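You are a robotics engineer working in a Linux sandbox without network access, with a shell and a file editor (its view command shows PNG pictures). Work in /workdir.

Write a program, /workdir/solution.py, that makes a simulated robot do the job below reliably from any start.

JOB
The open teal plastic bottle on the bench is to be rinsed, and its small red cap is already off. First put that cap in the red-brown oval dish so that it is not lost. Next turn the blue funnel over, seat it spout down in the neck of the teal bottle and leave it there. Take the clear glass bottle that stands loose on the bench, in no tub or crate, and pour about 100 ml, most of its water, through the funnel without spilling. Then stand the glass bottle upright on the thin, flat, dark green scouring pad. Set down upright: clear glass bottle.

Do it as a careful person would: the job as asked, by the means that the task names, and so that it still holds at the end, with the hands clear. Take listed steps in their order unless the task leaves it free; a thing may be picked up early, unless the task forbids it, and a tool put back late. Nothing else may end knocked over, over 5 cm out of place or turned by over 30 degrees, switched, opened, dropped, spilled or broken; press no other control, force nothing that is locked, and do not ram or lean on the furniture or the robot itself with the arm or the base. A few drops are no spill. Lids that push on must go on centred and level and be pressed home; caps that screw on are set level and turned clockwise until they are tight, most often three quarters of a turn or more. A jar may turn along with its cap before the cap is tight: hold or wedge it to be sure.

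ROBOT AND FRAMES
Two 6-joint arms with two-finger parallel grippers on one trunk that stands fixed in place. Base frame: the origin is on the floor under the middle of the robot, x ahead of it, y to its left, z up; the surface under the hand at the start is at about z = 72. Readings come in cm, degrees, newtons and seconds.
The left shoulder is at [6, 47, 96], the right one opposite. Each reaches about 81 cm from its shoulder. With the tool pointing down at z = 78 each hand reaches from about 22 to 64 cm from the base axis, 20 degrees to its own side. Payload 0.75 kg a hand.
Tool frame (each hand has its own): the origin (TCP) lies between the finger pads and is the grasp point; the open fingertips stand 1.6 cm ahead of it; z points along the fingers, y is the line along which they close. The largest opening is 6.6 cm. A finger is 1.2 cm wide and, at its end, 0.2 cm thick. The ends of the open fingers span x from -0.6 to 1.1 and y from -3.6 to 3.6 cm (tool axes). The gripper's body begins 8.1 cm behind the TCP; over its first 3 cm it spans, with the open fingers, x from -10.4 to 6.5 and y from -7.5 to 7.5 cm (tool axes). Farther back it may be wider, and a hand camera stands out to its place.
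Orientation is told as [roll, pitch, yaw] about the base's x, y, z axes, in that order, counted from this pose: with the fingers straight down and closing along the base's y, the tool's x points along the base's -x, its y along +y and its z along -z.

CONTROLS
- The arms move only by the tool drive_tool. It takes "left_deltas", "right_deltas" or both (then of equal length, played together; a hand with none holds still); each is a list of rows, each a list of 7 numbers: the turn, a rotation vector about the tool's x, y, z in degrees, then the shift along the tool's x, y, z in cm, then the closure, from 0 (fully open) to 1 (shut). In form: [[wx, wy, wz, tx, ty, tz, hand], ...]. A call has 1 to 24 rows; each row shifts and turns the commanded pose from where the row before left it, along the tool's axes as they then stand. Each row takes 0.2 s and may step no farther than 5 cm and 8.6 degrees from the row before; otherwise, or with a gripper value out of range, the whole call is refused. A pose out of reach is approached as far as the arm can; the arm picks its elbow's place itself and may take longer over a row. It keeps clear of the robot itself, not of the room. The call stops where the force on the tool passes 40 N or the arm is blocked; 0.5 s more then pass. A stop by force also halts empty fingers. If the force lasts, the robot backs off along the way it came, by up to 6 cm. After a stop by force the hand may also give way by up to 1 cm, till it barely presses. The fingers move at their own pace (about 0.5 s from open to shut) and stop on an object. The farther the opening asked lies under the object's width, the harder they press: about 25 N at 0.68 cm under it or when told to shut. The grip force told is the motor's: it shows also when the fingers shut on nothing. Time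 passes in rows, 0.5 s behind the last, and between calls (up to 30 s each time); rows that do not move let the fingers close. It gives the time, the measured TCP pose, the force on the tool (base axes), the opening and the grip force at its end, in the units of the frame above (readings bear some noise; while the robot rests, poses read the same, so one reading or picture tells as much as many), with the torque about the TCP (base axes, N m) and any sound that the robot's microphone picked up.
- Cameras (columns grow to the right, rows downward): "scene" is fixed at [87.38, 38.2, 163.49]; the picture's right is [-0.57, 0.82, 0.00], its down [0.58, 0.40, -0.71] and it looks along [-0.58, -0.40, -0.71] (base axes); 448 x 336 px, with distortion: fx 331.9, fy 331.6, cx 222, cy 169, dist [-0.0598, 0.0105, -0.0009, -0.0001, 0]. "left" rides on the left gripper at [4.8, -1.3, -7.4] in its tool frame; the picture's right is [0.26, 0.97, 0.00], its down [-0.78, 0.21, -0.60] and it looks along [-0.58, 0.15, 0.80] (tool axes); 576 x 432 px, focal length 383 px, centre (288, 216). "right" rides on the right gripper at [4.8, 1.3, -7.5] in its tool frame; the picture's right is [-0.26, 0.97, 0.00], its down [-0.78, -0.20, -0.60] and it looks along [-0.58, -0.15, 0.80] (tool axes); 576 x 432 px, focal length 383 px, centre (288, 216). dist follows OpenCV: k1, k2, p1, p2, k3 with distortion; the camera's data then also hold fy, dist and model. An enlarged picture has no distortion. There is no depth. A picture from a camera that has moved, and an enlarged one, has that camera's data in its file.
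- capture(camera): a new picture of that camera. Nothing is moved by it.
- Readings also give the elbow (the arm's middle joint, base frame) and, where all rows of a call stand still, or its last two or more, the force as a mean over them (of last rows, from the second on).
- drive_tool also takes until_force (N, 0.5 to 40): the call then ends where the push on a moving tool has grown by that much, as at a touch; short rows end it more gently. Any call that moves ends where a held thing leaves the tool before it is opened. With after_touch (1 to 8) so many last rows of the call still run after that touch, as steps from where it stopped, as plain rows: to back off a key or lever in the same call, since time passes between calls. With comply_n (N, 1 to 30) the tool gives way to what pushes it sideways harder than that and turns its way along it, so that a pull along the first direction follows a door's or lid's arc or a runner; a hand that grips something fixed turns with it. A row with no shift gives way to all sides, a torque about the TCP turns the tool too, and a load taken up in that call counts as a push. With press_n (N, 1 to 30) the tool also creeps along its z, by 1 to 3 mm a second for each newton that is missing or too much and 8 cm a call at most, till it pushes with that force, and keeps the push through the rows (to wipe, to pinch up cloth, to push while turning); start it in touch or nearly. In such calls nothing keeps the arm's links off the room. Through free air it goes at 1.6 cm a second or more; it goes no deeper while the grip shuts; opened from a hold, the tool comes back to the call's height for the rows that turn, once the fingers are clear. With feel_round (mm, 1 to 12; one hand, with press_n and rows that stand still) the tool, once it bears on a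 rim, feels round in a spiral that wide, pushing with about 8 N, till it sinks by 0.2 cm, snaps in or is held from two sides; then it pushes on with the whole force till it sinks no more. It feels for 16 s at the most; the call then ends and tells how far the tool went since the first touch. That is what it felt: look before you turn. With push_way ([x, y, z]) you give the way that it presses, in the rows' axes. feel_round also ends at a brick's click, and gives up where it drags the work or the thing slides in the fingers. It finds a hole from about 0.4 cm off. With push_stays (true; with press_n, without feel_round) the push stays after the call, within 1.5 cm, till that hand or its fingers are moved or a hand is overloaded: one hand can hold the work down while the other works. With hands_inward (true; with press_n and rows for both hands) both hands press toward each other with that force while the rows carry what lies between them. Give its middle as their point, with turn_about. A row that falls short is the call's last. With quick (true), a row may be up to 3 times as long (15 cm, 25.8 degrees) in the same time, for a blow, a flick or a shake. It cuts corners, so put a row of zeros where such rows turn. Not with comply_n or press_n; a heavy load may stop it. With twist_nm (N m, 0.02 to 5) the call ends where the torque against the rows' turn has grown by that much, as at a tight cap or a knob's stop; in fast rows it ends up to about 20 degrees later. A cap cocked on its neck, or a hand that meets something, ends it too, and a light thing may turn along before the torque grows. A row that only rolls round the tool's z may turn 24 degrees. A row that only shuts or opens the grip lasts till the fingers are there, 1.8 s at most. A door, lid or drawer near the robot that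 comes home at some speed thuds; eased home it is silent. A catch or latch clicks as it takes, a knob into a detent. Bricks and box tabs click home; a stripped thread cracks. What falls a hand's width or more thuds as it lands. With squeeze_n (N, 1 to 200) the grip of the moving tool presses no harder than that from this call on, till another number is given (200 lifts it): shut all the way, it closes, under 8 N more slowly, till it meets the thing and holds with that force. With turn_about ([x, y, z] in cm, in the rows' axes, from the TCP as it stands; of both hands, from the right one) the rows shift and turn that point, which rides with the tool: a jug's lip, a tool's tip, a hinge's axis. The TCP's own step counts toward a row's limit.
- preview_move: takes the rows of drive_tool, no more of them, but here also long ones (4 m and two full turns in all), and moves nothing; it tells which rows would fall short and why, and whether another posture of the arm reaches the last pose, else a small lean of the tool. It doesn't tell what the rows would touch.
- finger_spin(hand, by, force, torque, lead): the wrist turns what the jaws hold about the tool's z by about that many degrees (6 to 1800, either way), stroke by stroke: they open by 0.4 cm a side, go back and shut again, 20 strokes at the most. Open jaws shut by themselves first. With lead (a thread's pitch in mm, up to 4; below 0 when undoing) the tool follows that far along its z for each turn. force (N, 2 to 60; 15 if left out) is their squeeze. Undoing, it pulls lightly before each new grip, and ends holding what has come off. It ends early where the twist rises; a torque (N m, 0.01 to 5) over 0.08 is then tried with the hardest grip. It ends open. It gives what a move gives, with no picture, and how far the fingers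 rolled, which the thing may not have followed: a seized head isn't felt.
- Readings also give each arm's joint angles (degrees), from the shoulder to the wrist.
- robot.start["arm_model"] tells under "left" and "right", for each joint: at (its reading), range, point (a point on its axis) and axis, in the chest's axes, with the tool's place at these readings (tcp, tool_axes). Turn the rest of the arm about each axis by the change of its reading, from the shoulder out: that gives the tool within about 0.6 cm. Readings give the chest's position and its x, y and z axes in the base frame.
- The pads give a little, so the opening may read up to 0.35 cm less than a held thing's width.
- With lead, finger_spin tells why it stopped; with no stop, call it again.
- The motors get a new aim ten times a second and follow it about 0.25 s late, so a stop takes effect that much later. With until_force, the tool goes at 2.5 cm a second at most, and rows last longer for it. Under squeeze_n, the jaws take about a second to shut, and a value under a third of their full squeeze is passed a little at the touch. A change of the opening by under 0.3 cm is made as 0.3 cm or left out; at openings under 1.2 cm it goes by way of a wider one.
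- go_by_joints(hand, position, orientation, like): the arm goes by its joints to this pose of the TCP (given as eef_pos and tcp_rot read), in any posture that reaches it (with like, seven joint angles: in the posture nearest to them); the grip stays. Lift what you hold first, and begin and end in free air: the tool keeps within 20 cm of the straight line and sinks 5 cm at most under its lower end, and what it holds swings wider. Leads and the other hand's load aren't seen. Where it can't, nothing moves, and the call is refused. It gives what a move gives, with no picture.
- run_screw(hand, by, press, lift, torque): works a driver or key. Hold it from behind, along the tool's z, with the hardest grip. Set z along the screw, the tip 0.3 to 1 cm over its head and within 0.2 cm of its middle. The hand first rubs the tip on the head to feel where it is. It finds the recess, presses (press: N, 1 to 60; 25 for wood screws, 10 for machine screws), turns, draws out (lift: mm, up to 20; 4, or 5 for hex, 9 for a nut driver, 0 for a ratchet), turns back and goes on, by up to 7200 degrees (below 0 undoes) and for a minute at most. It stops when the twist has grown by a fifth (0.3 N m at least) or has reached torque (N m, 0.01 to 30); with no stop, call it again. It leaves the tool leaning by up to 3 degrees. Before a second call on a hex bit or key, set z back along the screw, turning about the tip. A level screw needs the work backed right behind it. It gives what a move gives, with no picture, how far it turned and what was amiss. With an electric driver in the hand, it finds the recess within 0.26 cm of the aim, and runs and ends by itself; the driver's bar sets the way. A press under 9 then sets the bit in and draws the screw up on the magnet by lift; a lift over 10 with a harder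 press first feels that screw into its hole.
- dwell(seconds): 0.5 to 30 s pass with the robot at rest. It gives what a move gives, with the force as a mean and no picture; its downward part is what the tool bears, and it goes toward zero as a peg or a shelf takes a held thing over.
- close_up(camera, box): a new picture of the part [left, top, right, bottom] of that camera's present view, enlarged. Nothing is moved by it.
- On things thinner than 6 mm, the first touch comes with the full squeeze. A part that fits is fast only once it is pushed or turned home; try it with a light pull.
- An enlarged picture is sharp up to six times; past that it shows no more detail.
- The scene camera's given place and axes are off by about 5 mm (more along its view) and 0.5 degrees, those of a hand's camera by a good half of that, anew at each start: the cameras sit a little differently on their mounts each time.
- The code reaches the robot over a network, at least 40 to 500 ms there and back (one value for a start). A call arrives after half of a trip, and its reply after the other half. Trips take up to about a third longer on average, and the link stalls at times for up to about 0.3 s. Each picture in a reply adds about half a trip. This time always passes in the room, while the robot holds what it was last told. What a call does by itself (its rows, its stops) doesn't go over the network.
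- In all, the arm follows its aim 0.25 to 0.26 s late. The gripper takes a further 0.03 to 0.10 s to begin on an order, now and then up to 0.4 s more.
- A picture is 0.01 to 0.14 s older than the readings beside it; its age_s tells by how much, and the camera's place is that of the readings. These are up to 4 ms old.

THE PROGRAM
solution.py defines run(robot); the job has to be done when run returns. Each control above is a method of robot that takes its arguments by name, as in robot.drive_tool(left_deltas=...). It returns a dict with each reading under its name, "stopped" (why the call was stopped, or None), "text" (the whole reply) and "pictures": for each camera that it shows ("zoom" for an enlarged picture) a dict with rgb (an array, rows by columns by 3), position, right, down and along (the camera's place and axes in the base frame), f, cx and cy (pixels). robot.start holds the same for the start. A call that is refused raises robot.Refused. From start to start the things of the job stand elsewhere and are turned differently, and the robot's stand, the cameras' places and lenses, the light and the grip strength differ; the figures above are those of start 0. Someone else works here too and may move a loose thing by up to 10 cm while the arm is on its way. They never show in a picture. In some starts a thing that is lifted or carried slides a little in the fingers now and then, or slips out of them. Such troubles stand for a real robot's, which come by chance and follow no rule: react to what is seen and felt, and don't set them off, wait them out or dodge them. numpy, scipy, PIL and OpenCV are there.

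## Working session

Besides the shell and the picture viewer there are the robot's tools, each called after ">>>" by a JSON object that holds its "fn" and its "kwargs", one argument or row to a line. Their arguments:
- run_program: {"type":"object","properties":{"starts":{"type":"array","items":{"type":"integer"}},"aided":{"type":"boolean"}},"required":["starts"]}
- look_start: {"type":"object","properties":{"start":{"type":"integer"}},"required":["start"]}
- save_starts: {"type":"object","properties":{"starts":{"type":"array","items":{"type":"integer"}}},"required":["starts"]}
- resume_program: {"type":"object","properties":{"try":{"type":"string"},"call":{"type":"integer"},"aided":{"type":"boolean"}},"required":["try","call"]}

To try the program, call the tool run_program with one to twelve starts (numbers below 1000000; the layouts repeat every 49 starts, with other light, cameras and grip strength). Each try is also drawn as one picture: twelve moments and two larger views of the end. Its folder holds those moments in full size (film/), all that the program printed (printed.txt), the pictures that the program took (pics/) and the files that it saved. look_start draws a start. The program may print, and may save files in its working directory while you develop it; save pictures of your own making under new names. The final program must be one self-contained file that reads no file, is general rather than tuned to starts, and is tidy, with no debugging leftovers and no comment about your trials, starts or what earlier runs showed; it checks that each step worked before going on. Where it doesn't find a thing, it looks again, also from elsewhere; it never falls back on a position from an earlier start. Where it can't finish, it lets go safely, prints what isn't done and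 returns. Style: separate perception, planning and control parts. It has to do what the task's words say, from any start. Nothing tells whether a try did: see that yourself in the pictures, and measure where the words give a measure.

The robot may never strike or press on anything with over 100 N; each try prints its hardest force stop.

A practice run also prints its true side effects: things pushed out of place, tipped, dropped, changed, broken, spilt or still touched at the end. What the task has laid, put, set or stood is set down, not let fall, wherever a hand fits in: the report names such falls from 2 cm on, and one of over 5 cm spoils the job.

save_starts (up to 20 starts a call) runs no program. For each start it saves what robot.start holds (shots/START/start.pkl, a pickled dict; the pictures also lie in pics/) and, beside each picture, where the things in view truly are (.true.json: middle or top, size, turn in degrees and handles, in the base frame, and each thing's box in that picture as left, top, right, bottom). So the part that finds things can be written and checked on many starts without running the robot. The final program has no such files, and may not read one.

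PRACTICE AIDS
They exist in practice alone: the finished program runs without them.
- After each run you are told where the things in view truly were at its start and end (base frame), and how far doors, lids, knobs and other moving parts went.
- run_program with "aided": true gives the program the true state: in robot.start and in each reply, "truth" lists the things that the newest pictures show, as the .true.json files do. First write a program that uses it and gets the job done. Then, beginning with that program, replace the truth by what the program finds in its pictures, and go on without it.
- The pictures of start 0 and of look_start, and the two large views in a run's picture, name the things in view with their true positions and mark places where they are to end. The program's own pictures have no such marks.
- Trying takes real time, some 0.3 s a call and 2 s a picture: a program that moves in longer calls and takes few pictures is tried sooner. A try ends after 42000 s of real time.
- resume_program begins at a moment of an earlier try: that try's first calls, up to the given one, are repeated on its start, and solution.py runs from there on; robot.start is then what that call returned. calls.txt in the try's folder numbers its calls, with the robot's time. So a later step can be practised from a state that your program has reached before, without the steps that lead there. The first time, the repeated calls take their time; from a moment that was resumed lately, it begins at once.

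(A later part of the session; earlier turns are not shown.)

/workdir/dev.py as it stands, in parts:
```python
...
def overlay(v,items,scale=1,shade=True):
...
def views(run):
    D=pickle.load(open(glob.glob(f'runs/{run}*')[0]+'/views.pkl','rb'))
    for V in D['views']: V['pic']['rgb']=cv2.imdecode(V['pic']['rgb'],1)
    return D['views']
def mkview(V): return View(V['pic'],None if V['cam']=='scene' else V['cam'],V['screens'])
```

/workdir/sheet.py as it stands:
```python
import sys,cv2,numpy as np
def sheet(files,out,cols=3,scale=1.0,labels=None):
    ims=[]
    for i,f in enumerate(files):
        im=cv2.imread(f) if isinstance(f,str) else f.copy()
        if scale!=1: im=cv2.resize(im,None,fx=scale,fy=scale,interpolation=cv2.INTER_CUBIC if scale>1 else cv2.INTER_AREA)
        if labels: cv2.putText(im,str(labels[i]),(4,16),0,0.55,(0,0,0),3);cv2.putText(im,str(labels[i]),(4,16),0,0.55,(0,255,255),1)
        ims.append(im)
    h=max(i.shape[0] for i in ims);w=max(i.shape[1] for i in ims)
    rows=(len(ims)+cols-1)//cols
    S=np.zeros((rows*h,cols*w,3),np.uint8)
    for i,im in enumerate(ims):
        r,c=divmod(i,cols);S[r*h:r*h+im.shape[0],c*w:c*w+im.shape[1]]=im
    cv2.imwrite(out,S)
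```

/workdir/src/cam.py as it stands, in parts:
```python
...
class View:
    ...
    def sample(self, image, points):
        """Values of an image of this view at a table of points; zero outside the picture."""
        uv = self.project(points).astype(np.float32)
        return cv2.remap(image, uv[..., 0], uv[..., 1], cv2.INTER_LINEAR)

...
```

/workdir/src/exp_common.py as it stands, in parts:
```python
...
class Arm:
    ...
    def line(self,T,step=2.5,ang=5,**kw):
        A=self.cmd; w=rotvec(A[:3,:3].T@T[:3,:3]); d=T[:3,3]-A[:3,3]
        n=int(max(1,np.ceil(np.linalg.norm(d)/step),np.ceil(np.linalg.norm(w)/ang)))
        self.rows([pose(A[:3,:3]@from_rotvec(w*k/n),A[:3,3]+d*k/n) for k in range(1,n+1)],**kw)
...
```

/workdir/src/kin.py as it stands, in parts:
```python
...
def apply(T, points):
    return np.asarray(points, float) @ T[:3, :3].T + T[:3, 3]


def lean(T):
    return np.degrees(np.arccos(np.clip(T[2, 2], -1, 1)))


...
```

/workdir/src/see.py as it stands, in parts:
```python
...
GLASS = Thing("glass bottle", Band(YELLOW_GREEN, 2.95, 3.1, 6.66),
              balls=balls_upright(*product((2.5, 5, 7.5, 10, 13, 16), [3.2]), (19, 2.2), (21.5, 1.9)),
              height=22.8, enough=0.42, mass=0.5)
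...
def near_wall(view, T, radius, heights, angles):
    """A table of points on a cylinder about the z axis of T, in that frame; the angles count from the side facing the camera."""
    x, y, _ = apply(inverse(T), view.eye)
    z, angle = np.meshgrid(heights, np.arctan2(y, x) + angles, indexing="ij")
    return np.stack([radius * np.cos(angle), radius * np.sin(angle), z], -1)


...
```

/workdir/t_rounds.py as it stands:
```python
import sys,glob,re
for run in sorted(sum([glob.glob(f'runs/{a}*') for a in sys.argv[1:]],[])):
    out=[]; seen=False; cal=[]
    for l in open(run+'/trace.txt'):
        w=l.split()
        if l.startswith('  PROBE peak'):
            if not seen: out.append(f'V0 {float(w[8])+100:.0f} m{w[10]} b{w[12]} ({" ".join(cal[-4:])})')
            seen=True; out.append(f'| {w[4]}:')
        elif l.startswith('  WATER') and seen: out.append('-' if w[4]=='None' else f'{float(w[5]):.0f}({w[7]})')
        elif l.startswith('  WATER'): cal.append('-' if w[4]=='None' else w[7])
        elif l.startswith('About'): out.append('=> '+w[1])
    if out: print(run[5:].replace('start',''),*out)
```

```bash
cd /workdir; python t_rounds.py 042; grep -h "SINK\|STOP\|OFFPATH" runs/042_*/trace.txt | cut -c1-330; cut -c1-170 runs/042_start230/trace.txt | sed -n '1,200p' | grep -v "plan .* None" | tail -n 75
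```

```text
042_215 V0 134 m-3.2 b0.09 (-3.5 -3.5 -3.0 -3.0) | 93.0: 62(-1.7) | 93.2: 48(-1.2) | 93.9: 40(-2.8) => 98
042_216 V0 108 m0.3 b-0.03 (2.0 0.5 0.0 -0.5) | 95.0: 30(1.2) | 95.0: 19(2.2) | 95.6: - 10(1.8) => 97
042_217 V0 133 m0.7 b-0.07 (1.0 1.0 0.5 0.5) | 92.4: 89(-0.8) | 93.6: 56(0.2) | 94.3: 44(0.8) | 94.7: 36(0.8) | 94.7: 31(0.8) => 99
042_218 V0 130 m1.5 b-0.03 (1.5 1.5 1.5 1.5) | 92.7: 69(2.0) | 93.9: 46(2.5) | 94.5: 37(2.5) | 94.9: 30(1.5) => 99
042_220 V0 135 m-2.5 b-0.03 (-3.0 -2.5 -2.5 -2.5) | 92.5: 58(-0.5) | 93.2: 48(-1.0) | 93.7: 40(-2.0) | 93.8: 33(-2.0) => 100
042_221 V0 131 m0.0 b-0.05 (0.0 0.5 0.0 -1.0) | 92.7: 83(-1.5) | 94.0: 46(0.5) | 94.7: 38(-0.5) | 95.2: 32(-1.0) => 98
042_222 V0 137 m2.0 b0.03 (2.0 2.0 2.0 2.0) | 92.6: 50(4.0) | 92.8: 38(3.5) => 100
042_223 V0 121 m3.7 b-0.15 (4.5 4.0 3.5 3.0) | 93.1: 60(4.2) | 93.9: 35(5.8) | 94.8: 26(5.8) | 95.2: 22(5.2) => 94
042_224 V0 132 m2.0 b-0.05 (2.0 2.0 2.0 2.0) | 92.5: 65(2.5) | 94.1: 46(1.5) | 94.6: - 33(1.5) => 96
042_225 V0 142 m-3.3 b0.21 (-4.0 -3.5 -3.0 -3.0) | 93.3: 123(-1.3) | 93.4: 107(-1.8) | 95.8: 62(-1.3) | 96.2: 61(-1.3) | 96.7: 35(-1.2) => 115
042_226 V0 134 m1.5 b-0.05 (2.0 1.5 1.5 1.5) | 92.6: 84(0.0) | 93.8: 45(3.0) | 94.3: 42(3.5) | 95.2: 28(3.5) => 104
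  SINK left -0.20
STOP 211 stopped in row 4 (right hand): the force on the tool changed by as much as  ('right', [62.19, -12.44, 82.13], [7.2, 2.2, -5.7], [21.3, 54.0, 0.0, 77.1, -69.9, -38.9, 49.2])
STOP 212 stopped in row 5 (right hand): the force on the tool changed by as much as  ('right', [62.2, -12.34, 82.27], [-0.4, -1.0, -0.2], [21.3, 54.0, 0.0, 77.1, -69.2, -39.3, 48.3])
  SINK left -0.10
  SINK left 0.06
STOP 212 stopped in row 5 (right hand): the force on the tool changed by as much as  ('right', [66.08, -18.27, 81.31], [6.7, 1.1, -6.0], [16.7, 54.7, 0.0, 77.4, -63.2, -35.1, 45.1])
STOP 213 stopped in row 5 (right hand): the force on the tool changed by as much as  ('right', [66.17, -18.22, 81.45], [5.9, 1.3, -2.8], [16.7, 54.7, 0.0, 77.3, -62.5, -35.3, 44.0])
  SINK left -0.12
  SINK left -0.07
  SINK left 0.07
  SINK left 0.18
  SINK left 0.27
  OFFPATH right [ 12. -63. 152.   9.  79. -33.] -> [[12.0, -63.0, 152.0, 9.0, 79.0, -33.0], [-47.0, 7.0, 145.0, -150.0, -94.0, 15.0], [-32.0, 39.0, 127.0, -135.0, -80.0, 10.0]] got [ -46.    5.  146. -142.  -89.   11.] off [0.2 1. ] time: 201.3 | left_eef_pos: [34.07, 47.12, 117.79] | left_tcp_rot: [-0.2, 0.4, 0.0] | left_ft_for
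STOP 247 stopped in row 3 (right hand): the force on the tool changed by as much as  ('right', [62.75, -14.49, 81.33], [-0.5, -1.0, -1.6], [19.1, 54.5, 0.0, 77.6, -71.0, -40.2, 48.8])
STOP 248 stopped in row 4 (right hand): the force on the tool changed by as much as  ('right', [62.88, -14.45, 81.5], [5.3, 2.0, 0.2], [19.1, 54.6, 0.0, 77.7, -69.3, -40.4, 46.3])
  OFFPATH right [ 11.  46.  98. -65. -50.  34.] -> [[7.0, -1.0, 110.0, -99.0, -49.0, 80.0], [0.0, -11.0, 78.0, 0.0, 112.0, 0.0], [0.0, -11.0, 78.0, 0.0, 112.0, 0.0]] got [  3.  -4. 103. -46.  -1.  34.] off [1.4 1.6] time: 447.8 | left_eef_pos: [34.58, 47.07, 118.03] | left_tcp_rot: [-0.5, 0.2, -0.7] | left_ft_force: [9.9, -0.4, 
  SINK left -0.25
  OFFPATH left [ 65.  53.  66. -70.  30.  88.] -> [[69.0, 33.0, 82.0, -64.0, 36.0, 84.0], [65.0, -11.0, 78.0, 0.0, 112.0, 0.0], [0.0, -11.0, 78.0, 0.0, 112.0, 0.0]] got [ 65.  54.  66. -70.  30.  88.] off [0.7 0.7] time: 358.5 | left_eef_pos: [43.29, -9.62, 82.66] | left_tcp_rot: [1.1, -54.7, -30.8] | left_ft_force: [-3.4, 5.4, 
  OFFPATH left [ 65.  54.  66. -70.  30.  88.] -> [[69.0, 33.0, 82.0, -64.0, 35.0, 84.0], [65.0, -11.0, 78.0, 0.0, 112.0, 0.0], [0.0, -11.0, 78.0, 0.0, 112.0, 0.0]] got [ 65.  54.  66. -70.  30.  88.] off [0.6 0.6] time: 359.4 | left_eef_pos: [43.29, -9.62, 82.65] | left_tcp_rot: [1.1, -54.7, -30.8] | left_ft_force: [-2.7, 4.6, 
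  OFFPATH left [ 65.  54.  66. -70.  30.  88.] -> [[69.0, 34.0, 82.0, -64.0, 35.0, 84.0], [65.0, -11.0, 78.0, 0.0, 112.0, 0.0], [0.0, -11.0, 78.0, 0.0, 112.0, 0.0]] got [ 65.  54.  66. -70.  30.  88.] off [0.6 0.6] time: 360.2 | left_eef_pos: [43.29, -9.62, 82.64] | left_tcp_rot: [1.1, -54.7, -30.8] | left_ft_force: [-2.7, 4.4, 
  OFFPATH left [ 65.  54.  66. -70.  30.  88.] -> [[69.0, 34.0, 82.0, -64.0, 35.0, 84.0], [65.0, -11.0, 78.0, 0.0, 112.0, 0.0], [0.0, -11.0, 78.0, 0.0, 112.0, 0.0]] got [ 65.  54.  66. -70.  30.  88.] off [0.6 0.6] time: 361.1 | left_eef_pos: [43.3, -9.62, 82.63] | left_tcp_rot: [1.1, -54.7, -30.8] | left_ft_force: [-2.4, 4.4, 3
  SINK left 0.01
STOP 238 stopped in row 9 (right hand): the force on the tool changed by as much as  ('right', [58.99, -5.74, 81.59], [-3.5, -0.6, 0.6], [24.5, 62.7, 0.0, 60.2, -88.7, -51.0, 62.7])
STOP 239 stopped in row 3 (right hand): the force on the tool changed by as much as  ('right', [58.96, -5.71, 81.59], [-2.7, -1.7, 1.4], [24.6, 62.7, 0.0, 60.2, -88.7, -51.0, 62.4])
  SINK left 0.14
[0s c0] survey
  plan left 2.0 [ 43.  -5.  82.  -0. 108.  -2.] [46.  29.5 39.8 30.   3.8] 0.0s
  plan right 1.9 [ 47.   8.  66.   3. 110.  33.] [46.  28.8 39.7 31.3  3.7] 0.0s
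  plan left 1.9 [ 12. -11.  88.  -0. 108.  -3.] [46.  45.7 39.8 32.3  3.8] 0.0s
  plan right 2.0 [ 21.  -4.  81.   3. 107.  37.] [46.  46.  39.7 33.2  3.7] 0.0s
  v3 c2 left spot funnel: [63.63  9.41 71.94] ax [-0.02 -0.    1.  ] sup 0.92 vis 1.00 err [ 1.95 -1.3 ]
  v3 c2 left spot oval dish: [33.46 21.09 72.09] ax [-0.03 -0.01  1.  ] sup 0.96 vis 1.00 err [ 1.16 -0.01]
  v3 c2 left spot red cap: [37.82  4.87 72.22] ax [-0.04 -0.04  1.  ] sup 0.91 vis 1.00 err [ 0.82 -0.13]
  v3 c2 left spot scouring pad: [ 67.28 -15.3   71.94] ax [-0.07  0.05  1.  ] sup 0.99 vis 1.00 err [ 1.18 -1.7 ]
  v4 c4 right spot teal bottle: [ 52.07 -15.31  73.01] ax [-0.07  0.04  1.  ] sup 0.76 vis 1.00 err [ 2.87 -1.41]
  v4 c4 right spot glass bottle: [ 46.48 -43.63  71.29] ax [-0.06  0.03  1.  ] sup 0.60 vis 0.64 err [ 3.08 -2.23]
  v6 c8 right spot glass bottle: [ 45.73 -43.83  71.66] ax [-0.06  0.02  1.  ] sup 0.47 vis 1.00 err [ 2.33 -2.43]
  v7 c9 scene spot teal bottle: [ 49.95 -12.81  71.91] ax [0. 0. 1.] sup 0.78 vis 1.00 err [0.75 1.09]
  v7 c9 scene spot glass bottle: [ 44.16 -39.81  71.95] ax [ 0. -0.  1.] sup 0.74 vis 1.00 err [0.76 1.59]
  v7 c9 scene spot funnel: [62.14 11.62 71.97] ax [-0. -0.  1.] sup 0.95 vis 1.00 err [0.47 0.91]
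  v7 c9 scene spot oval dish: [32.86 21.93 71.84] ax [-0.  0.  1.] sup 0.68 vis 1.00 err [0.56 0.83]
  v7 c9 scene spot scouring pad: [ 66.58 -12.51  72.11] ax [-0. -0.  1.] sup 0.99 vis 1.00 err [0.48 1.09]
[15s c9] cap_into_dish
[15s c9] inspect left oval dish
  plan right 0.4 [  0. -11.  78.   0. 112.   0.] [23.6 46.  44.5 37.3 28.6] 0.0s
  plan left 0.8 [ 47. -26. 142.  -1.  48.   2.] [18.  46.  19.2  8.8 15. ] 0.2s
  v8 c12 left spot funnel: [62.68  7.78 72.89] ax [-0.02 -0.02  1.  ] sup 0.86 vis 1.00 err [ 1.01 -2.93]
  v8 c12 left spot oval dish: [33.69 20.17 71.14] ax [-0.03  0.02  1.  ] sup 0.66 vis 0.91 err [ 1.39 -0.93]
  v8 c12 left spot red cap: [36.21  4.38 72.55] ax [-0.03 -0.01  1.  ] sup 0.95 vis 0.62 err [-0.79 -0.62]
  v8 c12 left spot scouring pad: [ 66.44 -17.87  72.25] ax [-0.05  0.03  1.  ] sup 0.97 vis 1.00 err [ 0.34 -4.27]
  plan left 1.0 [  0. -22.  88.   0. 113.   0.] [45.9 46.  44.5 35.1  9.2] 0.0s
  plan left 5.6 [55. 41. 69.  0. 70. -5.] [ 8.8 43.2 11.  14.4 23.9] 1.2s
[29s c13] pick left red cap
[29s c13] inspect left red cap
  plan left 0.9 [ 55.   2. 116.   2.  47.  -6.] [15.9 46.  18.8 10.8 20.3] 0.2s
  v9 c15 left spot teal bottle: [ 48.29 -15.44  72.61] ax [-0.04 -0.01  1.  ] sup 0.76 vis 0.79 err [-0.91 -1.54]
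  v9 c15 left spot red cap: [37.04  4.06 72.13] ax [-0.03 -0.02  1.  ] sup 0.94 vis 1.00 err [ 0.04 -0.94]
  v9 c15 left spot scouring pad: [ 66.38 -16.95  72.56] ax [-0.05  0.04  1.  ] sup 0.98 vis 1.00 err [ 0.28 -3.35]
  plan left 5.3 [54. 42. 67.  0. 71. -6.] [ 8.  43.  11.  15.2 23.9] 1.3s
[39s c16] close_in left red cap   
  v10 c18 left track red cap: [37.34  4.29 71.47] ax [-0.11  0.09  0.99] sup 0.93 vis 1.00 
  v11 c22 left track red cap: [36.68  4.5  72.09] ax [-0.08  0.07  0.99] sup 0.93 vis 1.00 
  plan left 3.6 [ 44.  18. 110.   0.  52.  -4.] [22.1 46.   9.3 13.6 19.6] 0.1s
  plan left 3.6 [ 44.  18. 110.   0.  52.  -4.] [22.1 46.   9.3 13.6 19.6] 0.1s
  v12 c34 left track oval dish: [32.52 20.92 71.89] ax [ 0.02 -0.02  1.  ] sup 0.98 vis 0.29 
[75s c38] let_go left  
  v13 c45 left track oval dish: [32.35 20.89 72.22] ax [-0.    0.02  1.  ] sup 0.90 vis 0.57 
  cap in dish (array([ 0.38, -0.15,  0.27]), np.float64(0.99))
[83s c45] seat_funnel
  plan left 0.9 [  0. -11.  78.   0. 112.   0.] [45.4 46.  44.5 37.3  9.8] 0.0s
  plan left 4.9 [ 25.  46. 116. -16. -66.   5.] [ 4.1 46.   4.3 16.2 12.1] 1.1s
[89s c46] pick left funnel
[89s c46] inspect left funnel
  plan left 0.6 [36. 25. 76. -2. 65.  7.] [16.7 46.  22.4 30.8 18. ] 0.1s
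  v14 c48 left spot funnel: [62.53  9.98 71.92] ax [-0.03 -0.02  1.  ] sup 0.90 vis 1.00 err [ 0.85 -0.73]
  plan left 4.6 [ 27.  47. 113. -14. -65.   5.] [ 4.2 46.   4.3 16.5 13.2] 1.1s
[101s c49] close_in left funnel   
  v15 c51 left track funnel: [61.27  4.41 71.43] ax [-0.01 -0.01  1.  ] sup 1.00 vis 0.25 
[104s c52] inspect left funnel
  plan left 1.6 [37. 28. 71. -2. 66.  8.] [16.6 46.  22.3 31.2 18.2] 0.1s
  v16 c54 left spot funnel: [65.77  2.93 71.78] ax [-0.04 -0.02  1.  ] sup 0.86 vis 0.90 err [ 0.7  -1.17]
Trying again: there is no way to take the funnel to the teal bottle.
[109s c54] seat_funnel
  plan left 0.7 [  0. -11.  78.   0. 112.   0.] [45.4 46.  44.5 37.3  9.8] 0.0s
[114s c55] hand_over funnel  
[114s c55] hunt funnel
  plan left 2.6 [ 39. -10.  87.   4.  94. -20.] [36.2 46.  40.1 31.  21.1] 0.0s
  v17 c57 left spot teal bottle: [ 49.92 -14.29  71.69] ax [-0.04 -0.02  1.  ] sup 0.84 vis 1.00 err [ 0.72 -0.39]
  v17 c57 left spot funnel: [66.88  2.97 72.03] ax [-0.03 -0.01  1.  ] sup 0.89 vis 1.00 err [ 1.81 -1.13]
  v17 c57 left spot scouring pad: [ 67.3  -14.89  71.79] ax [-0.07  0.03  1.  ] sup 1.00 vis 1.00 err [ 1.2  -1.29]
Trying again: there is no way to bring the funnel to the teal bottle.
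[118s c57] seat_funnel
  plan left 0.5 [  0. -11.  78.   0. 112.   0.] [45.4 46.  44.5 37.3  9.8] 0.0s
[122s c58] hand_over funnel  
```

```bash
cd /workdir && cat t_end.py | head -30; python t_end.py 042
```

```text
from dev import *
import glob,re
ims=[];labs=[]
for run in sorted(sum([glob.glob(f'runs/{a}*') for a in sys.argv[1:]],[])):
    try: VV=views(run[5:])
    except Exception: continue
    E=[v for v in VV if v.get('tag')=='end']; m=re.findall(r'PROBE upright.*left ([\d.]+)',open(run+'/trace.txt').read())
    if not E or not m: continue
    V=E[0]; v=mkview(V); s=track(v,GLASS,V['glass'],3.0)
    if s is None: print(run,'none'); continue
    T=s.T
    wall=near_wall(v,T,2.5,np.arange(3.6,-0.2,-0.02),np.arange(-1.3,1.3,0.01))
    rgb=v.sample(v.smooth,apply(T,wall)); im=np.clip(rgb*150/rgb[40:].mean(),0,255).astype(np.uint8)[...,::-1].copy()
    for ml in (10,20,30,40): y=int((3.6-0.7-ml/19.6)*50); cv2.putText(im,f'{ml}',(8,y+4),0,.35,(255,255,0),1); cv2.line(im,(0,y),(7,y),(255,255,0))
    y=int((3.6-0.7-float(m[-1])/19.6)*50); cv2.line(im,(240,y),(260,y),(0,0,255),2)
    ims.append(im); labs.append(f'{run[14:]} gauge {m[-1]}')
sheet(ims,'tmp/a.png',4,1.1,labs)
```

View /workdir/runs/042_start230/film.png

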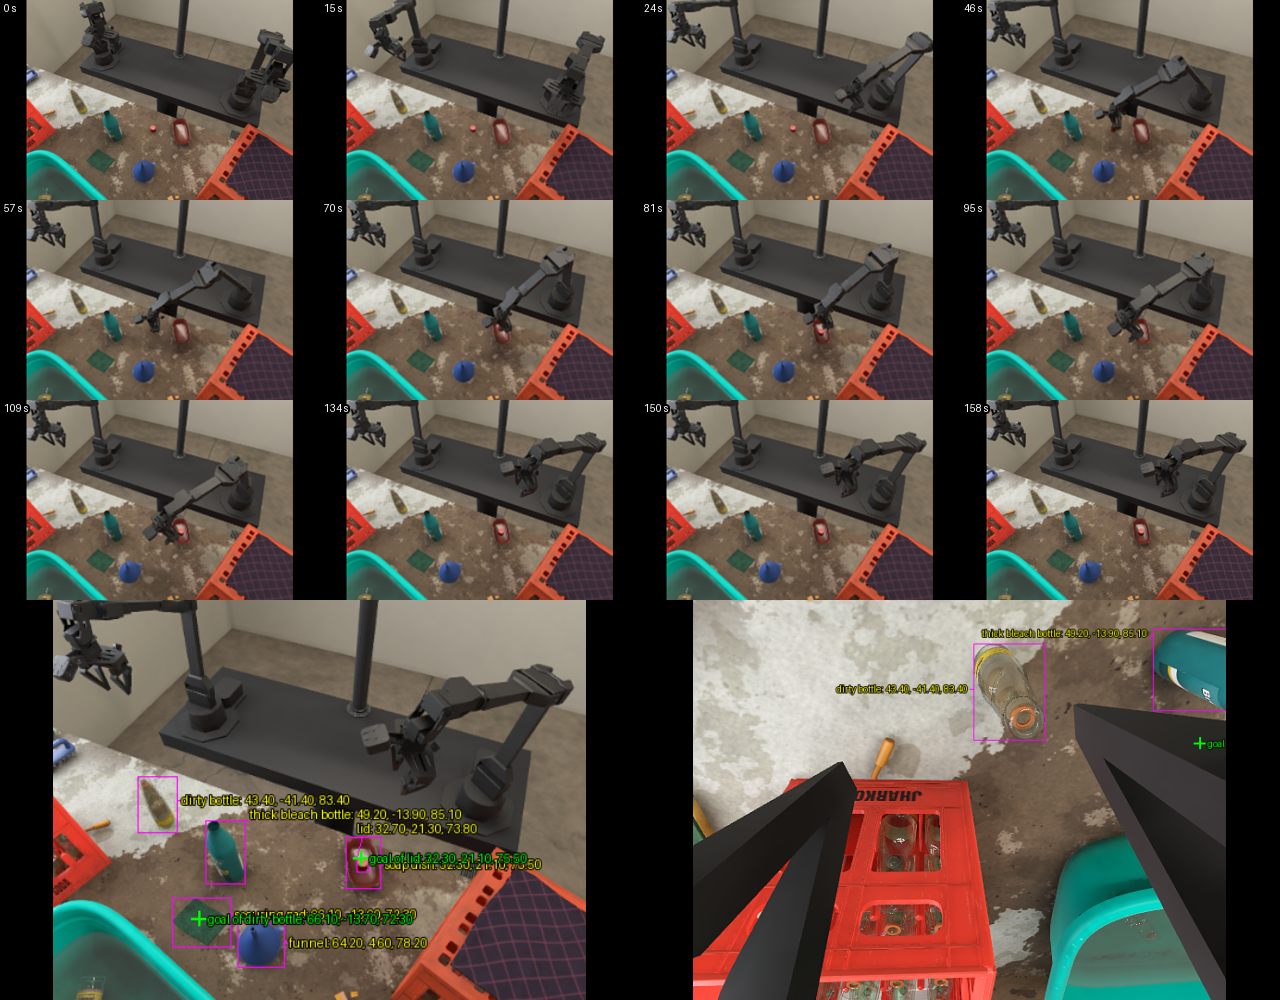

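View /workdir/tmp/a.png

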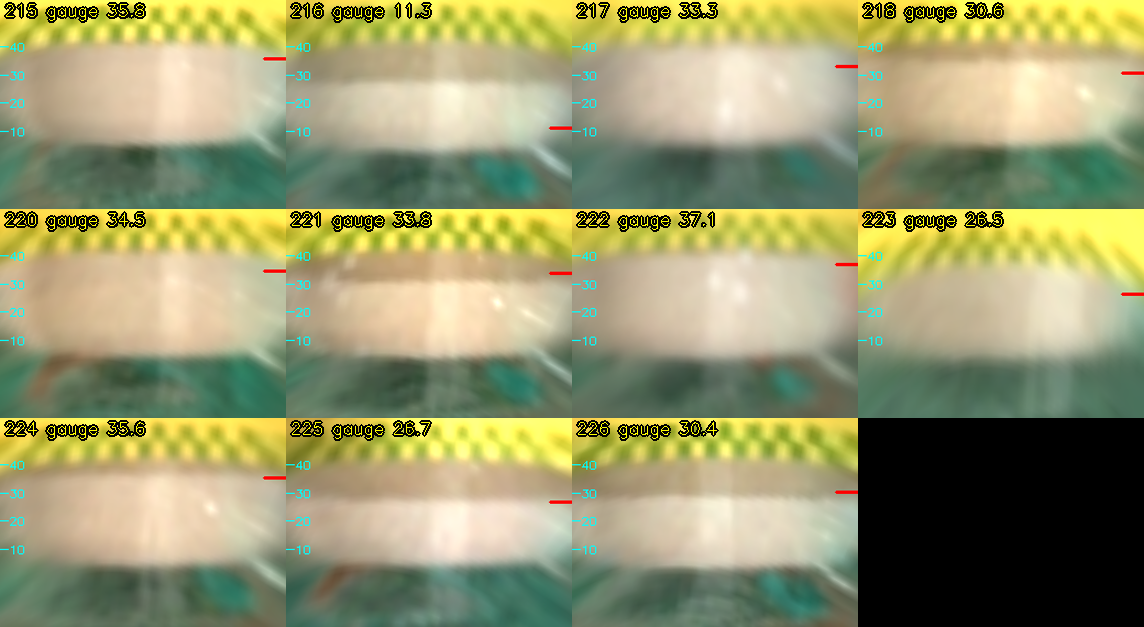

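```bash
cd /workdir && cat rehearse.py; grep -n "plan" runs/042_start230/trace.txt | sed -n 18,40p | cut -c1-120
```

```text
# offline kinematic rehearsal: rehearse.py LAYOUTS|all [v] [seed=N] [move] [err]
import pickle,sys,time,builtins
for _f in ('kin','cam','see','water','plan','ways','arm','look','job'): exec(compile(open(f'/workdir/src/{_f}.py').read(),_f,'exec'))
np.set_printoptions(precision=1,suppress=True,linewidth=170)
def PROBE(*a): pass
LAY=pickle.load(open('tmp/lay2.pkl','rb'))
for s,n,p in ((21,'oval dish',(33,20)),(22,'scouring pad',(66,-13.6)),(27,'glass bottle',(30,-35)),(30,'glass bottle',(33,-30)),(41,'scouring pad',(56,-8.6)),(44,'funnel',(55,12)),(44,'glass bottle',(35,-35))): LAY[s].setdefault(n,pose(about_z(90.),[*p,72]))
START=pickle.load(open('shots/0/start.pkl','rb'))
BLACK=np.zeros((432,576,3),np.uint8)
class Refused(Exception): pass
GRIPS={CAP:(2.55,3.5),FUNNEL:(8.7,1.5),GLASS:(7.8,5.3)}
class Fake:
    Refused=Refused
    def __init__(s,lay,rng,move):
        s.start=START; s.rng=rng; s.t=0; s.n=0
        s.world={t:lay[t.name].copy() for t in THINGS}
        class D: start=START
        s.arms={k:Arm(D,k) for k in ('left','right')}
        for a in s.arms.values(): a.command=a.pose.copy()
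        pad=s.world[PAD][:2,3]
        taken=np.zeros(Room.CELLS.shape[:2],np.uint8); s.low=taken.copy()
        for poly,m in (([(6.5,91.9),(-17.2,100),(-27.4,66.6),(-3.7,58.5)],taken),([(-5,-35.5),(-14,-75),(20,-80),(25,-41)],taken),([(12,-26),(12,28),(50,28),(50,-26)],s.low)):
            P=(np.array(poly)+pad-Room.CELLS[0,0,:2])/2; cv2.fillPoly(m,[np.round(P[:,::-1]).astype(np.int32)],1)
        s.taken=taken|s.low; s.room=Room(); s.room.set_clutter(taken); s.room.poses=s.world
        s.worst=np.full(5,99.); s.where=['']*5; s.short=0; s.lift=(0,''); s.seated=False; s.water=132.; s.skip=(); s.move=move; s.log=[]
    def reply(s):
        r={'time':s.t,'stopped':None,'text':''}
        for k,a in s.arms.items():
            r[k+'_eef_pos']=a.pose[:3,3]; r[k+'_tcp_rot']=Rotation.from_matrix(a.pose[:3,:3]@TOOL_DOWN).as_euler('xyz',degrees=True)
            q=np.zeros(7); q[Kinematics.JOINTS]=a.q; r[k+'_joint angles']=q; r[k+'_finger_gap']=a.gap
        return r
    def drive_tool(s,left_deltas=None,right_deltas=None,**o):
        k='left' if left_deltas else 'right'; a=s.arms[k]; b=s.arms['right' if left_deltas else 'left']; s.n+=1; qs=[]; stop=None; short=False
        for row in left_deltas or right_deltas:
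            if np.linalg.norm(row[:3])>8.6 or np.linalg.norm(row[3:6])>5: raise Refused('row too long')
            a.command=a.command@pose(from_rotvec(row[:3]),row[3:6]); s.t+=0.2
            q=a.kin.nearest(a.command,a.q,margin=-1.0)
            if q is None: s.short+=1; a.command=a.pose.copy(); short=True; qs.append(a.q); break
            if a.load and q[1]+Arm.PLAY[1]<a.q[1]-0.3:
                M=a.kin.burden(a.q,a.load.mass-(132-s.water)/1000*(a.load is GLASS))
                if M>s.lift[0]: s.lift=(M,k[0]+':'+STEP[0])
            if 1: a.q=np.clip(a.q,q-Arm.PLAY,q+Arm.PLAY); a.pose=a.kin.forward(a.q)
            want=6.6*(1-row[6])
            if a.load is None and row[6]==1.0:
                for t,(h,w) in GRIPS.items():
                    if np.linalg.norm(apply(s.world[t],h*UP)-a.pose[:3,3])<1.6: a.load,a.hold,a.width=t,inverse(a.pose)@s.world[t],w
            if a.load:
                s.world[a.load]=a.pose@a.hold
                if a.load is GLASS and lean(s.world[GLASS])>85:
                    up=s.world[GLASS][2,:3]; s.water=min(s.water,max(water_volume(up,up@OUTFLOW)+5,s.water-4))
                if want>a.width+0.2:
                    T=s.world[a.load]
                    if a.load is FUNNEL and T[2,2]<0: s.seated=True; s.world[FUNNEL]=s.world[BOTTLE]@SEAT
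                    else: s.world[a.load]=pose(np.eye(3),[*T[:2,3],72.4])
                    s.log.append((k,a.load.name)); a.load=None
            a.gap=a.width if a.load else want; qs.append(a.q)
            if o.get('until_force') and a.load and s.world[a.load][2,3]<72.2: stop='force'; a.command=a.pose.copy(); break
        tcp=a.pose[:3,3]
        skip=[t for t,(h,w) in GRIPS.items() if min(np.linalg.norm(apply(s.world[t],h*UP)-a.kin.forward(q)[:3,3]) for q in qs)<8]
        if a.load is CAP or CAP in skip and distance(s.world[CAP],s.world[DISH])[0]<4: skip.append(DISH)
        if (a.load is FUNNEL or FUNNEL in skip) and s.world[FUNNEL][2,2]<-0.9: skip.append(BOTTLE)
        g=Planner(a,b,s.room).gaps(np.array(qs),skip+[PAD])
        for i in range(5):
            if g[i]<s.worst[i]: s.worst[i]=g[i]; s.where[i]=f'{k[0]}:{STEP[0]}'
        s.t+=0.5
        if s.move and s.n>=s.move[1] and all(x.load is not s.move[0] for x in s.arms.values()) and not (s.seated and s.move[0] is FUNNEL):
            t=s.move[0]; s.move=None
            for _ in range(200):
                d=about_z(s.rng.uniform(0,360))[:,0]*s.rng.uniform(4,10); T=shifted(s.world[t],d); B=moved_balls(T,t.balls); O=s.room.balls([t]+([FUNNEL] if t is BOTTLE and s.seated else []))
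                A=[arm_balls(x,x.q[None]) for x in s.arms.values()]; O=np.vstack([O]+[np.c_[c[0],r] for c,r in A])
                if (cdist(B[:,:3],O[:,:3])-O[:,3]-B[:,3:]).min()>2 and T[0,3]>23 and T[0,3]<s.world[PAD][0,3]+2 and s.room.clutter_gap(T[None,:3,3]).min()>12:
                    s.world[t]=T
                    if t is BOTTLE and s.seated: s.world[FUNNEL]=T@SEAT
                    if t is DISH and distance(s.world[CAP],shifted(T,-d))[0]<4: s.world[CAP]=shifted(s.world[CAP],d)
                    s.log.append(('moved',t.name,s.n,d[:2].round(1).tolist())); break
        r=s.reply(); r['stopped']=stop; r['text']='out of reach'*short; return r
    def capture(s,camera):
        if camera=='scene': return {'pictures':{'scene':START['pictures']['scene']}}
        a=s.arms[camera]; F=a.pose@a.mount
        return {'pictures':{camera:dict(rgb=BLACK,position=F[:3,3],right=F[:3,0],down=F[:3,1],along=F[:3,2],f=383,cx=288,cy=216)}}
    def close_up(s,camera,box): return {'pictures':{'zoom':START['pictures']['scene']}}
    def sight(s,view,thing):
        T=s.world[thing]; P=thing.patch.outline(T,view.eye,40)[0]
        balls=s.room.balls([thing,PAD]+([DISH] if thing is CAP else []))
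        for a in s.arms.values():
            if view.hand is None or a.side!=view.hand.side: c,r=arm_balls(a,a.q[None],False); balls=np.vstack([balls,np.c_[c[0],r*0.8]])
        ways=P-view.eye; al=np.clip((balls[:,:3]-view.eye)@ways.T/np.sum(ways**2,1),0,0.97)
        hid=np.any(np.linalg.norm(view.eye+al[...,None]*ways-balls[:,None,:3],axis=-1)<balls[:,3:]*0.9,0); sh=view.shows(P)
        return Sighting(shifted(T,s.rng.normal(0,0.05,3)),view,0.95*np.sum(sh&~hid)/max(sh.sum(),1),sh.mean())
R=[None]; STEP=['']
def spot(view,thing,places):
    a=R[0].sight(view,thing)
    return a if a.support>0.65 and a.in_view>0.55 and a.T[2,3]<74 and np.linalg.norm(places-a.T[:3,3],axis=1).min()<2 and (view.hand or R[0].rng.random()<0.7) else None
def track(view,thing,T,spread,turns=None,tilt=4.0):
    a=R[0].sight(view,thing)
    return a if a.support>0.5 and a.in_view>0.12 and distance(a.T,T)[0]<1.5*spread and (view.hand or R[0].rng.random()<0.5) else None
def slid_glass(view,T): return T
def cap_in_dish(view,dish):
    a=R[0].sight(view,CAP); return a if a.in_view>0.8 and distance(a.T,dish)[0]<4 else None
def find_clutter(*a): return R[0].taken
Gauge.calibrate=lambda s,*a: 132.
Gauge.read=lambda s,*a: R[0].water
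VERB='v' in sys.argv
def _trace(cls,name):
    f=getattr(cls,name)
    def g(self,*a,**k):
        old=STEP[0]; STEP[0]=name+''.join('/'+getattr(x,'thing',x).name.split()[0] for x in a if isinstance(x,(Thing,Errand)))
        if VERB: builtins.print(f'[{R[0].t:.0f}s c{R[0].n}]',name,*[getattr(x,'side',getattr(x,'name','')) for x in a])
        try: return f(self,*a,**k)
        finally: STEP[0]=old
    setattr(cls,name,g)
for _n in ('survey','hunt','inspect','pick','close_in','cap_into_dish','seat_funnel','pour','stand_glass','line_up','recover','set_down','hand_over','rest','back_away','tip'):
    if _n!='tip' or not VERB: _trace(Job,_n)
_choose=Planner.choose; DEPTH=[0]
def _ch(self,options,skip=(),*a,**k):
    DEPTH[0]+=1; p=_choose(self,options,skip,*a,**k); DEPTH[0]-=1
    if VERB and (not DEPTH[0] or 'vv' in sys.argv): builtins.print('  '*DEPTH[0],' plan',self.arm.side,*(p and (round(float(p.cost),1),np.round(p.path[-1]),np.round(self.gaps(p.path[-1],skip),1)) or [None]))
    return p
Planner.choose=_ch
COSTS=[]
def _log(name):
    f=getattr(Planner,name)
    def g(self,e):
        p=f(self,e)
        if not DEPTH[0]: COSTS.append((name[5]+self.arm.side[0]+e.target.name[:2],p.cost if p else 99))
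        return p
    setattr(Planner,name,g)
_log('plan_pick'); _log('plan_carry')
MSG=[]
def print(*a):
    MSG.append(' '.join(map(str,a)))
    if VERB: builtins.print(*a)
if __name__=='__main__':
  seed=next((int(a[5:]) for a in sys.argv if a.startswith('seed=')),0); bad=0
  for s in (range(49) if sys.argv[1]=='all' else range(*map(int,sys.argv[1].split(':'))) if ':' in sys.argv[1] else map(int,sys.argv[1].split(','))):
    rng=np.random.default_rng(s+1000*seed); MSG.clear(); COSTS.clear(); t0=time.time()
    mv=None
    if 'move' in sys.argv:
        th=[CAP,DISH,FUNNEL,BOTTLE,GLASS,PAD][rng.integers(6)]; mv=(th,int(rng.uniform(*{CAP:(3,12),DISH:(3,25),FUNNEL:(3,45),BOTTLE:(3,62),GLASS:(3,100),PAD:(3,170)}[th])))
    r=R[0]=Fake(LAY[s],rng,mv); run(r)
    ok=MSG[-1]=='The job is done.'; bad+=not ok
    notes=[m for m in MSG[:-1] if not m.startswith('About')]
    tight=[f'{n} {g:.1f} {w}' for n,g,w,lim in zip(('things','arm','bench','stand','clutter'),r.worst,r.where,(1.0,2,-1,0.5,2)) if g<lim and (w!='r:tip' or g<0)]
    if r.lift[0]>11.2: tight.append('LIFT %.1f %s'%r.lift)
    if 'costs' in sys.argv: builtins.print(s,*[f'{k} {v:.0f}' for k,v in dict(COSTS).items()])
    if not ok or notes or tight or r.short or 'q' not in sys.argv:
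        builtins.print(f"{s:2d} {'ok ' if ok else 'BAD'} {r.t:.0f}s {''.join(l[0][0] for l in r.log)} {'short %d'%r.short if r.short else ''}",'; '.join(tight),*notes[:3],*[l for l in r.log if l[0]=='moved'],f'({time.time()-t0:.0f})',flush=True)
  builtins.print('bad',bad)
53:  plan left 4.6 [ 27.  47. 113. -14. -65.   5.] [ 4.2 46.   4.3 16.5 13.2] 1.1s
57:  plan left 1.6 [37. 28. 71. -2. 66.  8.] [16.6 46.  22.3 31.2 18.2] 0.1s
59:  plan left None 0.0s
62:  plan left 0.7 [  0. -11.  78.   0. 112.   0.] [45.4 46.  44.5 37.3  9.8] 0.0s
63:  plan left None 0.0s
64:  plan right None 0.0s
66:  plan left None 0.0s
67:  plan right None 0.0s
68:  plan left None 0.0s
69:  plan right None 0.0s
70:  plan left None 0.0s
71:  plan right None 0.0s
72:  plan left None 0.0s
73:  plan right None 0.0s
74:  plan left None 0.0s
75:  plan right None 0.0s
76:  plan left None 0.0s
77:  plan right None 0.0s
78:  plan left None 0.0s
79:  plan right None 0.0s
80:  plan left None 0.0s
81:  plan right None 0.0s
82:  plan left None 0.0s
```

```bash
cd /workdir && for s in 215 216 217 218 220 221 222 223 224 225 226; do echo -n "$s: "; grep "WATER" runs/042_start$s/trace.txt | head -7 | awk '{printf "%s:%s(%s) ", $4,$6,$8}'; grep "in hand" runs/042_start$s/trace.txt | sed -n '2p;9p' | sed 's/.*hand: //' | tr '\n' ' '; echo; done
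cat > t_v0.py <<'EOF'
from dev import *
ims=[];labs=[]
for run in sorted(sum([glob.glob(f'runs/{a}*') for a in sys.argv[1:]],[])):
    try: VV=views(run[5:])
    except Exception: continue
    E=[(V,T) for V in VV for k,n,T,*_ in V['seen'] if k=='track' and n=='glass bottle' and V['cam']=='right' and V['gap']>6.3 and T is not None][:3]
    if len(E)<3: continue
    row=[]
    for V,T in (E[0],E[2]):
        v=mkview(V)
        wall=near_wall(v,T,2.5,np.arange(9.0,5.8,-0.02),np.arange(-0.9,0.9,0.01))
        rgb=v.sample(v.smooth,apply(T,wall)); im=np.clip(rgb*150/rgb[:100].mean(),0,255).astype(np.uint8)[...,::-1].copy()
        for ml in (110,120,130,140,150): y=int((9.0-0.7-ml/19.6)*50); cv2.putText(im,f'{ml}',(8,y+4),0,.3,(255,255,0),1); cv2.line(im,(0,y),(7,y),(255,255,0))
        row.append(im)
    ims.append(np.hstack(row)); labs.append(run[14:])
sheet(ims,'tmp/a.png',4,1.1,labs)
EOF
python t_v0.py 042
```

```text
215: 38.2:133.6(-3.0) 45.8:134.2(-4.0) 53.6:135.6(-4.0) 62.6:136.5(-3.5) 68.3:138.4(-3.5) 73.5:139.1(-3.0) 78.1:138.2(-3.0) [ 0.45  0.   -0.62] [ 0.38  0.   -0.65] 
216: 38.0:118.4(3.0) 45.7:115.3(2.0) 54.4:109.0(3.0) 62.1:104.9(2.0) 68.2:103.1(0.5) 74.0:96.6(0.0) 78.5:95.4(-0.5) [ 0.22  0.   -0.68] [ 0.38 -0.   -0.62] 
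217: 38.1:131.6(1.0) 46.2:131.6(0.5) 54.0:130.2(1.0) 62.0:131.4(1.0) 68.0:131.8(1.0) 73.5:128.0(0.5) 78.0:127.5(0.5) [-0.09 -0.   -0.79] [ 0.19 -0.   -0.68] 
218: 38.1:128.6(2.5) 45.8:129.5(1.0) 54.6:128.6(2.0) 62.2:130.8(1.5) 67.8:130.4(1.5) 74.0:127.5(1.5) 77.5:127.5(1.5) [ 0.02  0.   -0.75] [ 0.26  0.   -0.66] 
220: 37.9:134.1(-2.0) 45.9:134.1(-2.5) 54.3:135.1(-2.5) 62.2:134.7(-3.0) 68.6:133.2(-2.5) 73.4:133.3(-2.5) 77.7:128.9(-2.5) [ 0.24  0.   -0.72] [ 0.36  0.   -0.68] 
221: 37.8:130.6(0.5) 46.5:130.3(0.0) 53.7:130.5(-1.0) 62.1:133.1(0.0) 68.3:130.8(0.5) 74.0:127.9(0.0) 78.4:128.0(-1.0) [-0.1   0.   -0.73] [ 0.11  0.   -0.66] 
222: 37.8:134.1(1.5) 46.1:134.4(1.0) 54.3:139.4(1.5) 62.0:140.9(2.0) 67.6:141.2(2.0) 74.2:139.0(2.0) 78.0:132.6(2.0) [ 0.14 -0.   -0.72] [ 0.87  0.   -0.45] 
223: 36.6:123.3(6.0) 45.1:121.6(6.0) 53.3:117.9(6.0) 61.5:114.6(4.5) 68.2:110.6(4.0) 74.0:105.6(3.5) 79.0:100.1(3.0) [ 0.23 -0.   -0.72] [ 0.23  0.   -0.72] 
224: 37.8:129.6(3.0) 46.6:130.8(2.0) 53.6:130.4(2.0) 62.3:132.5(2.0) 67.5:133.1(2.0) 74.5:128.7(2.0) 78.4:126.1(2.0) [-0.21 -0.   -0.79] [ 0.05 -0.   -0.7 ] 
225: 38.1:140.1(-4.5) 45.8:141.0(-5.5) 54.0:145.5(-5.5) 62.0:148.2(-4.0) 67.7:152.1(-3.5) 74.1:154.5(-3.0) 78.6:156.6(-3.0) [ 0.06 -0.   -0.8 ] [ 0.84 -0.   -0.52] 
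226: 38.2:133.5(1.5) 46.0:134.2(1.0) 54.5:132.7(1.5) 61.6:134.2(2.0) 67.9:134.1(1.5) 74.6:131.1(1.5) 77.9:131.1(1.5) [-0.23 -0.   -0.89] [ 0.36  0.   -0.68] 
```

View /workdir/tmp/a.png

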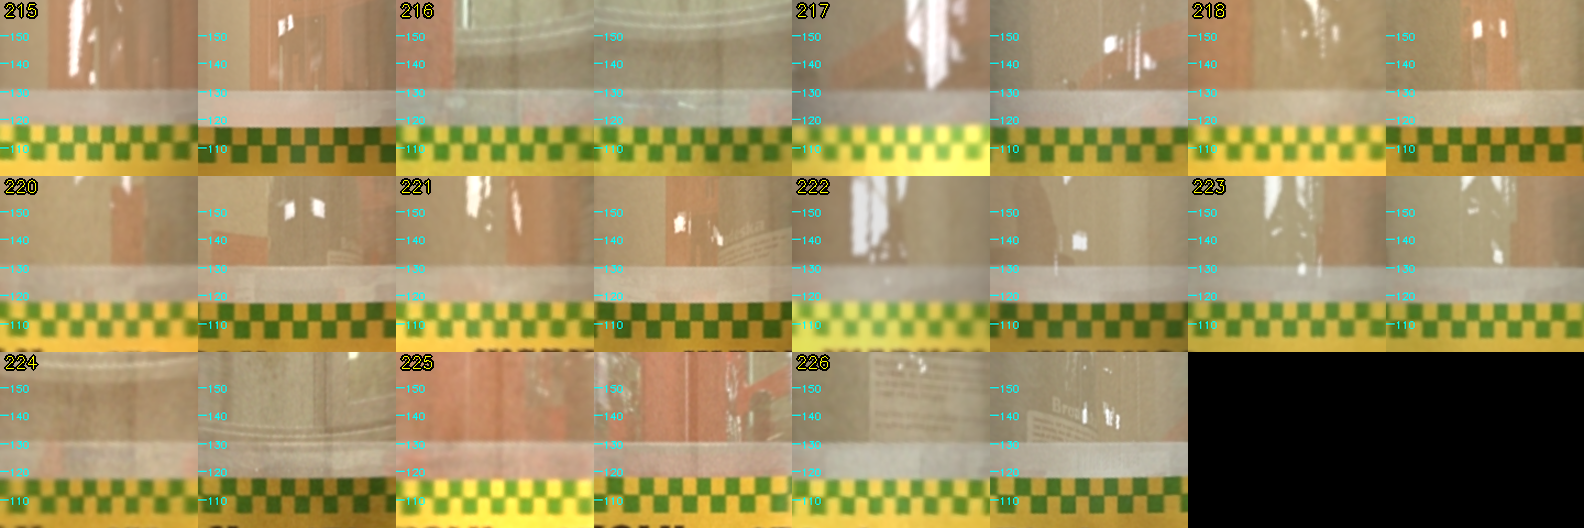

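```bash
cd /workdir && grep -n "WATER\|in hand" runs/042_start217/trace.txt | cut -c1-90 | sed -n '1,40p' | tr '\n' ';' ; cat multi.py
```

```text
102:  v31 c115 in hand: [ 0.19 -0.   -0.68];109:  v34 c119 in hand: [-0.09 -0.   -0.79];110:  v35 c123 in hand: [ 0.19 -0.   -0.68];111:  v36 c126 in hand: [ 0.19 -0.   -0.68];112:  v37 c129 in hand: [ 0.19 -0.   -0.68];113:  v38 c132 in hand: [ 0.19 -0.   -0.68];114:  v39 c135 in hand: [ 0.21 -0.   -0.67];115:  v40 c138 in hand: [ 0.19 -0.   -0.68];116:  v41 c141 in hand: [ 0.19 -0.   -0.68];117:  WATER v35 tilt 38.1 V 131.6 misread 1.0;118:  WATER v36 tilt 46.2 V 131.6 misread 0.5;119:  WATER v37 tilt 54.0 V 130.2 misread 1.0;120:  WATER v38 tilt 62.0 V 131.4 misread 1.0;121:  WATER v39 tilt 68.0 V 131.8 misread 1.0;122:  WATER v40 tilt 73.5 V 128.0 misread 0.5;123:  WATER v41 tilt 78.0 V 127.5 misread 0.5;127:  v43 c150 in hand: [ 0.19 -0.   -0.68];128:  WATER v43 tilt 78.3 V 89.2 misread -0.8;132:  v45 c160 in hand: [ 0.21 -0.   -0.67];133:  WATER v45 tilt 78.2 V 56.3 misread 0.2;137:  v47 c170 in hand: [ 0.19 -0.   -0.68];138:  WATER v47 tilt 78.0 V 43.9 misread 0.8;142:  v49 c180 in hand: [ 0.21 -0.   -0.67];143:  WATER v49 tilt 78.1 V 36.5 misread 0.8;147:  v51 c190 in hand: [ 0.19 -0.   -0.68];148:  WATER v51 tilt 78.4 V 30.6 misread 0.8;156:  v52 c200 in hand: [ 0.21 -0.   -0.67];163:  v55 c208 in hand: [ 0.24 -0.   -0.66];# usage: multi.py cols scale plain|fit RUN:ids RUN:ids ...
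from dev import *
ims=[];labs=[]
for a in sys.argv[4:]:
    run,ids=a.split(':'); Vs=views(run)
    for i in map(int,ids.split(',')):
        V=Vs[i]; ims.append(overlay(mkview(V),[] if sys.argv[3]=='plain' else [(BYNAME[n],T if T is not None else E) for _,n,T,_,E in V['seen'] if (T is not None or E is not None and sys.argv[3]=='exp') and n in BYNAME],shade=False)); labs.append(f"{run[-3:]} {i} {V['cam']}")
sheet(ims,'tmp/a.png',int(sys.argv[1]),float(sys.argv[2]),labs)
```

```bash
cd /workdir && cat > t_hand.py <<'EOF'
# in-hand views with the modelled label outline: t_hand.py RUN:idx,...   (idx counts the in-hand views)
from dev import *
ims=[];labs=[]
for a in sys.argv[1:]:
    run,ids=a.split(':'); H=[V for V in views(run) if V['seen'] and V['seen'][0][0]=='hand']
    for i in map(int,ids.split(',')):
        V=H[i]; T=V['seen'][0][2]; ims.append(overlay(mkview(V),[(GLASS,T)],shade=False)); labs.append(f'{run[-3:]} {i} tilt {lean(T):.0f}')
sheet(ims,'tmp/a.png',3,0.85,labs)
EOF
python t_hand.py 042_start217:1,8,13 042_start216:1,8,12 042_start225:1,8,13
```

```text
(no output)
```

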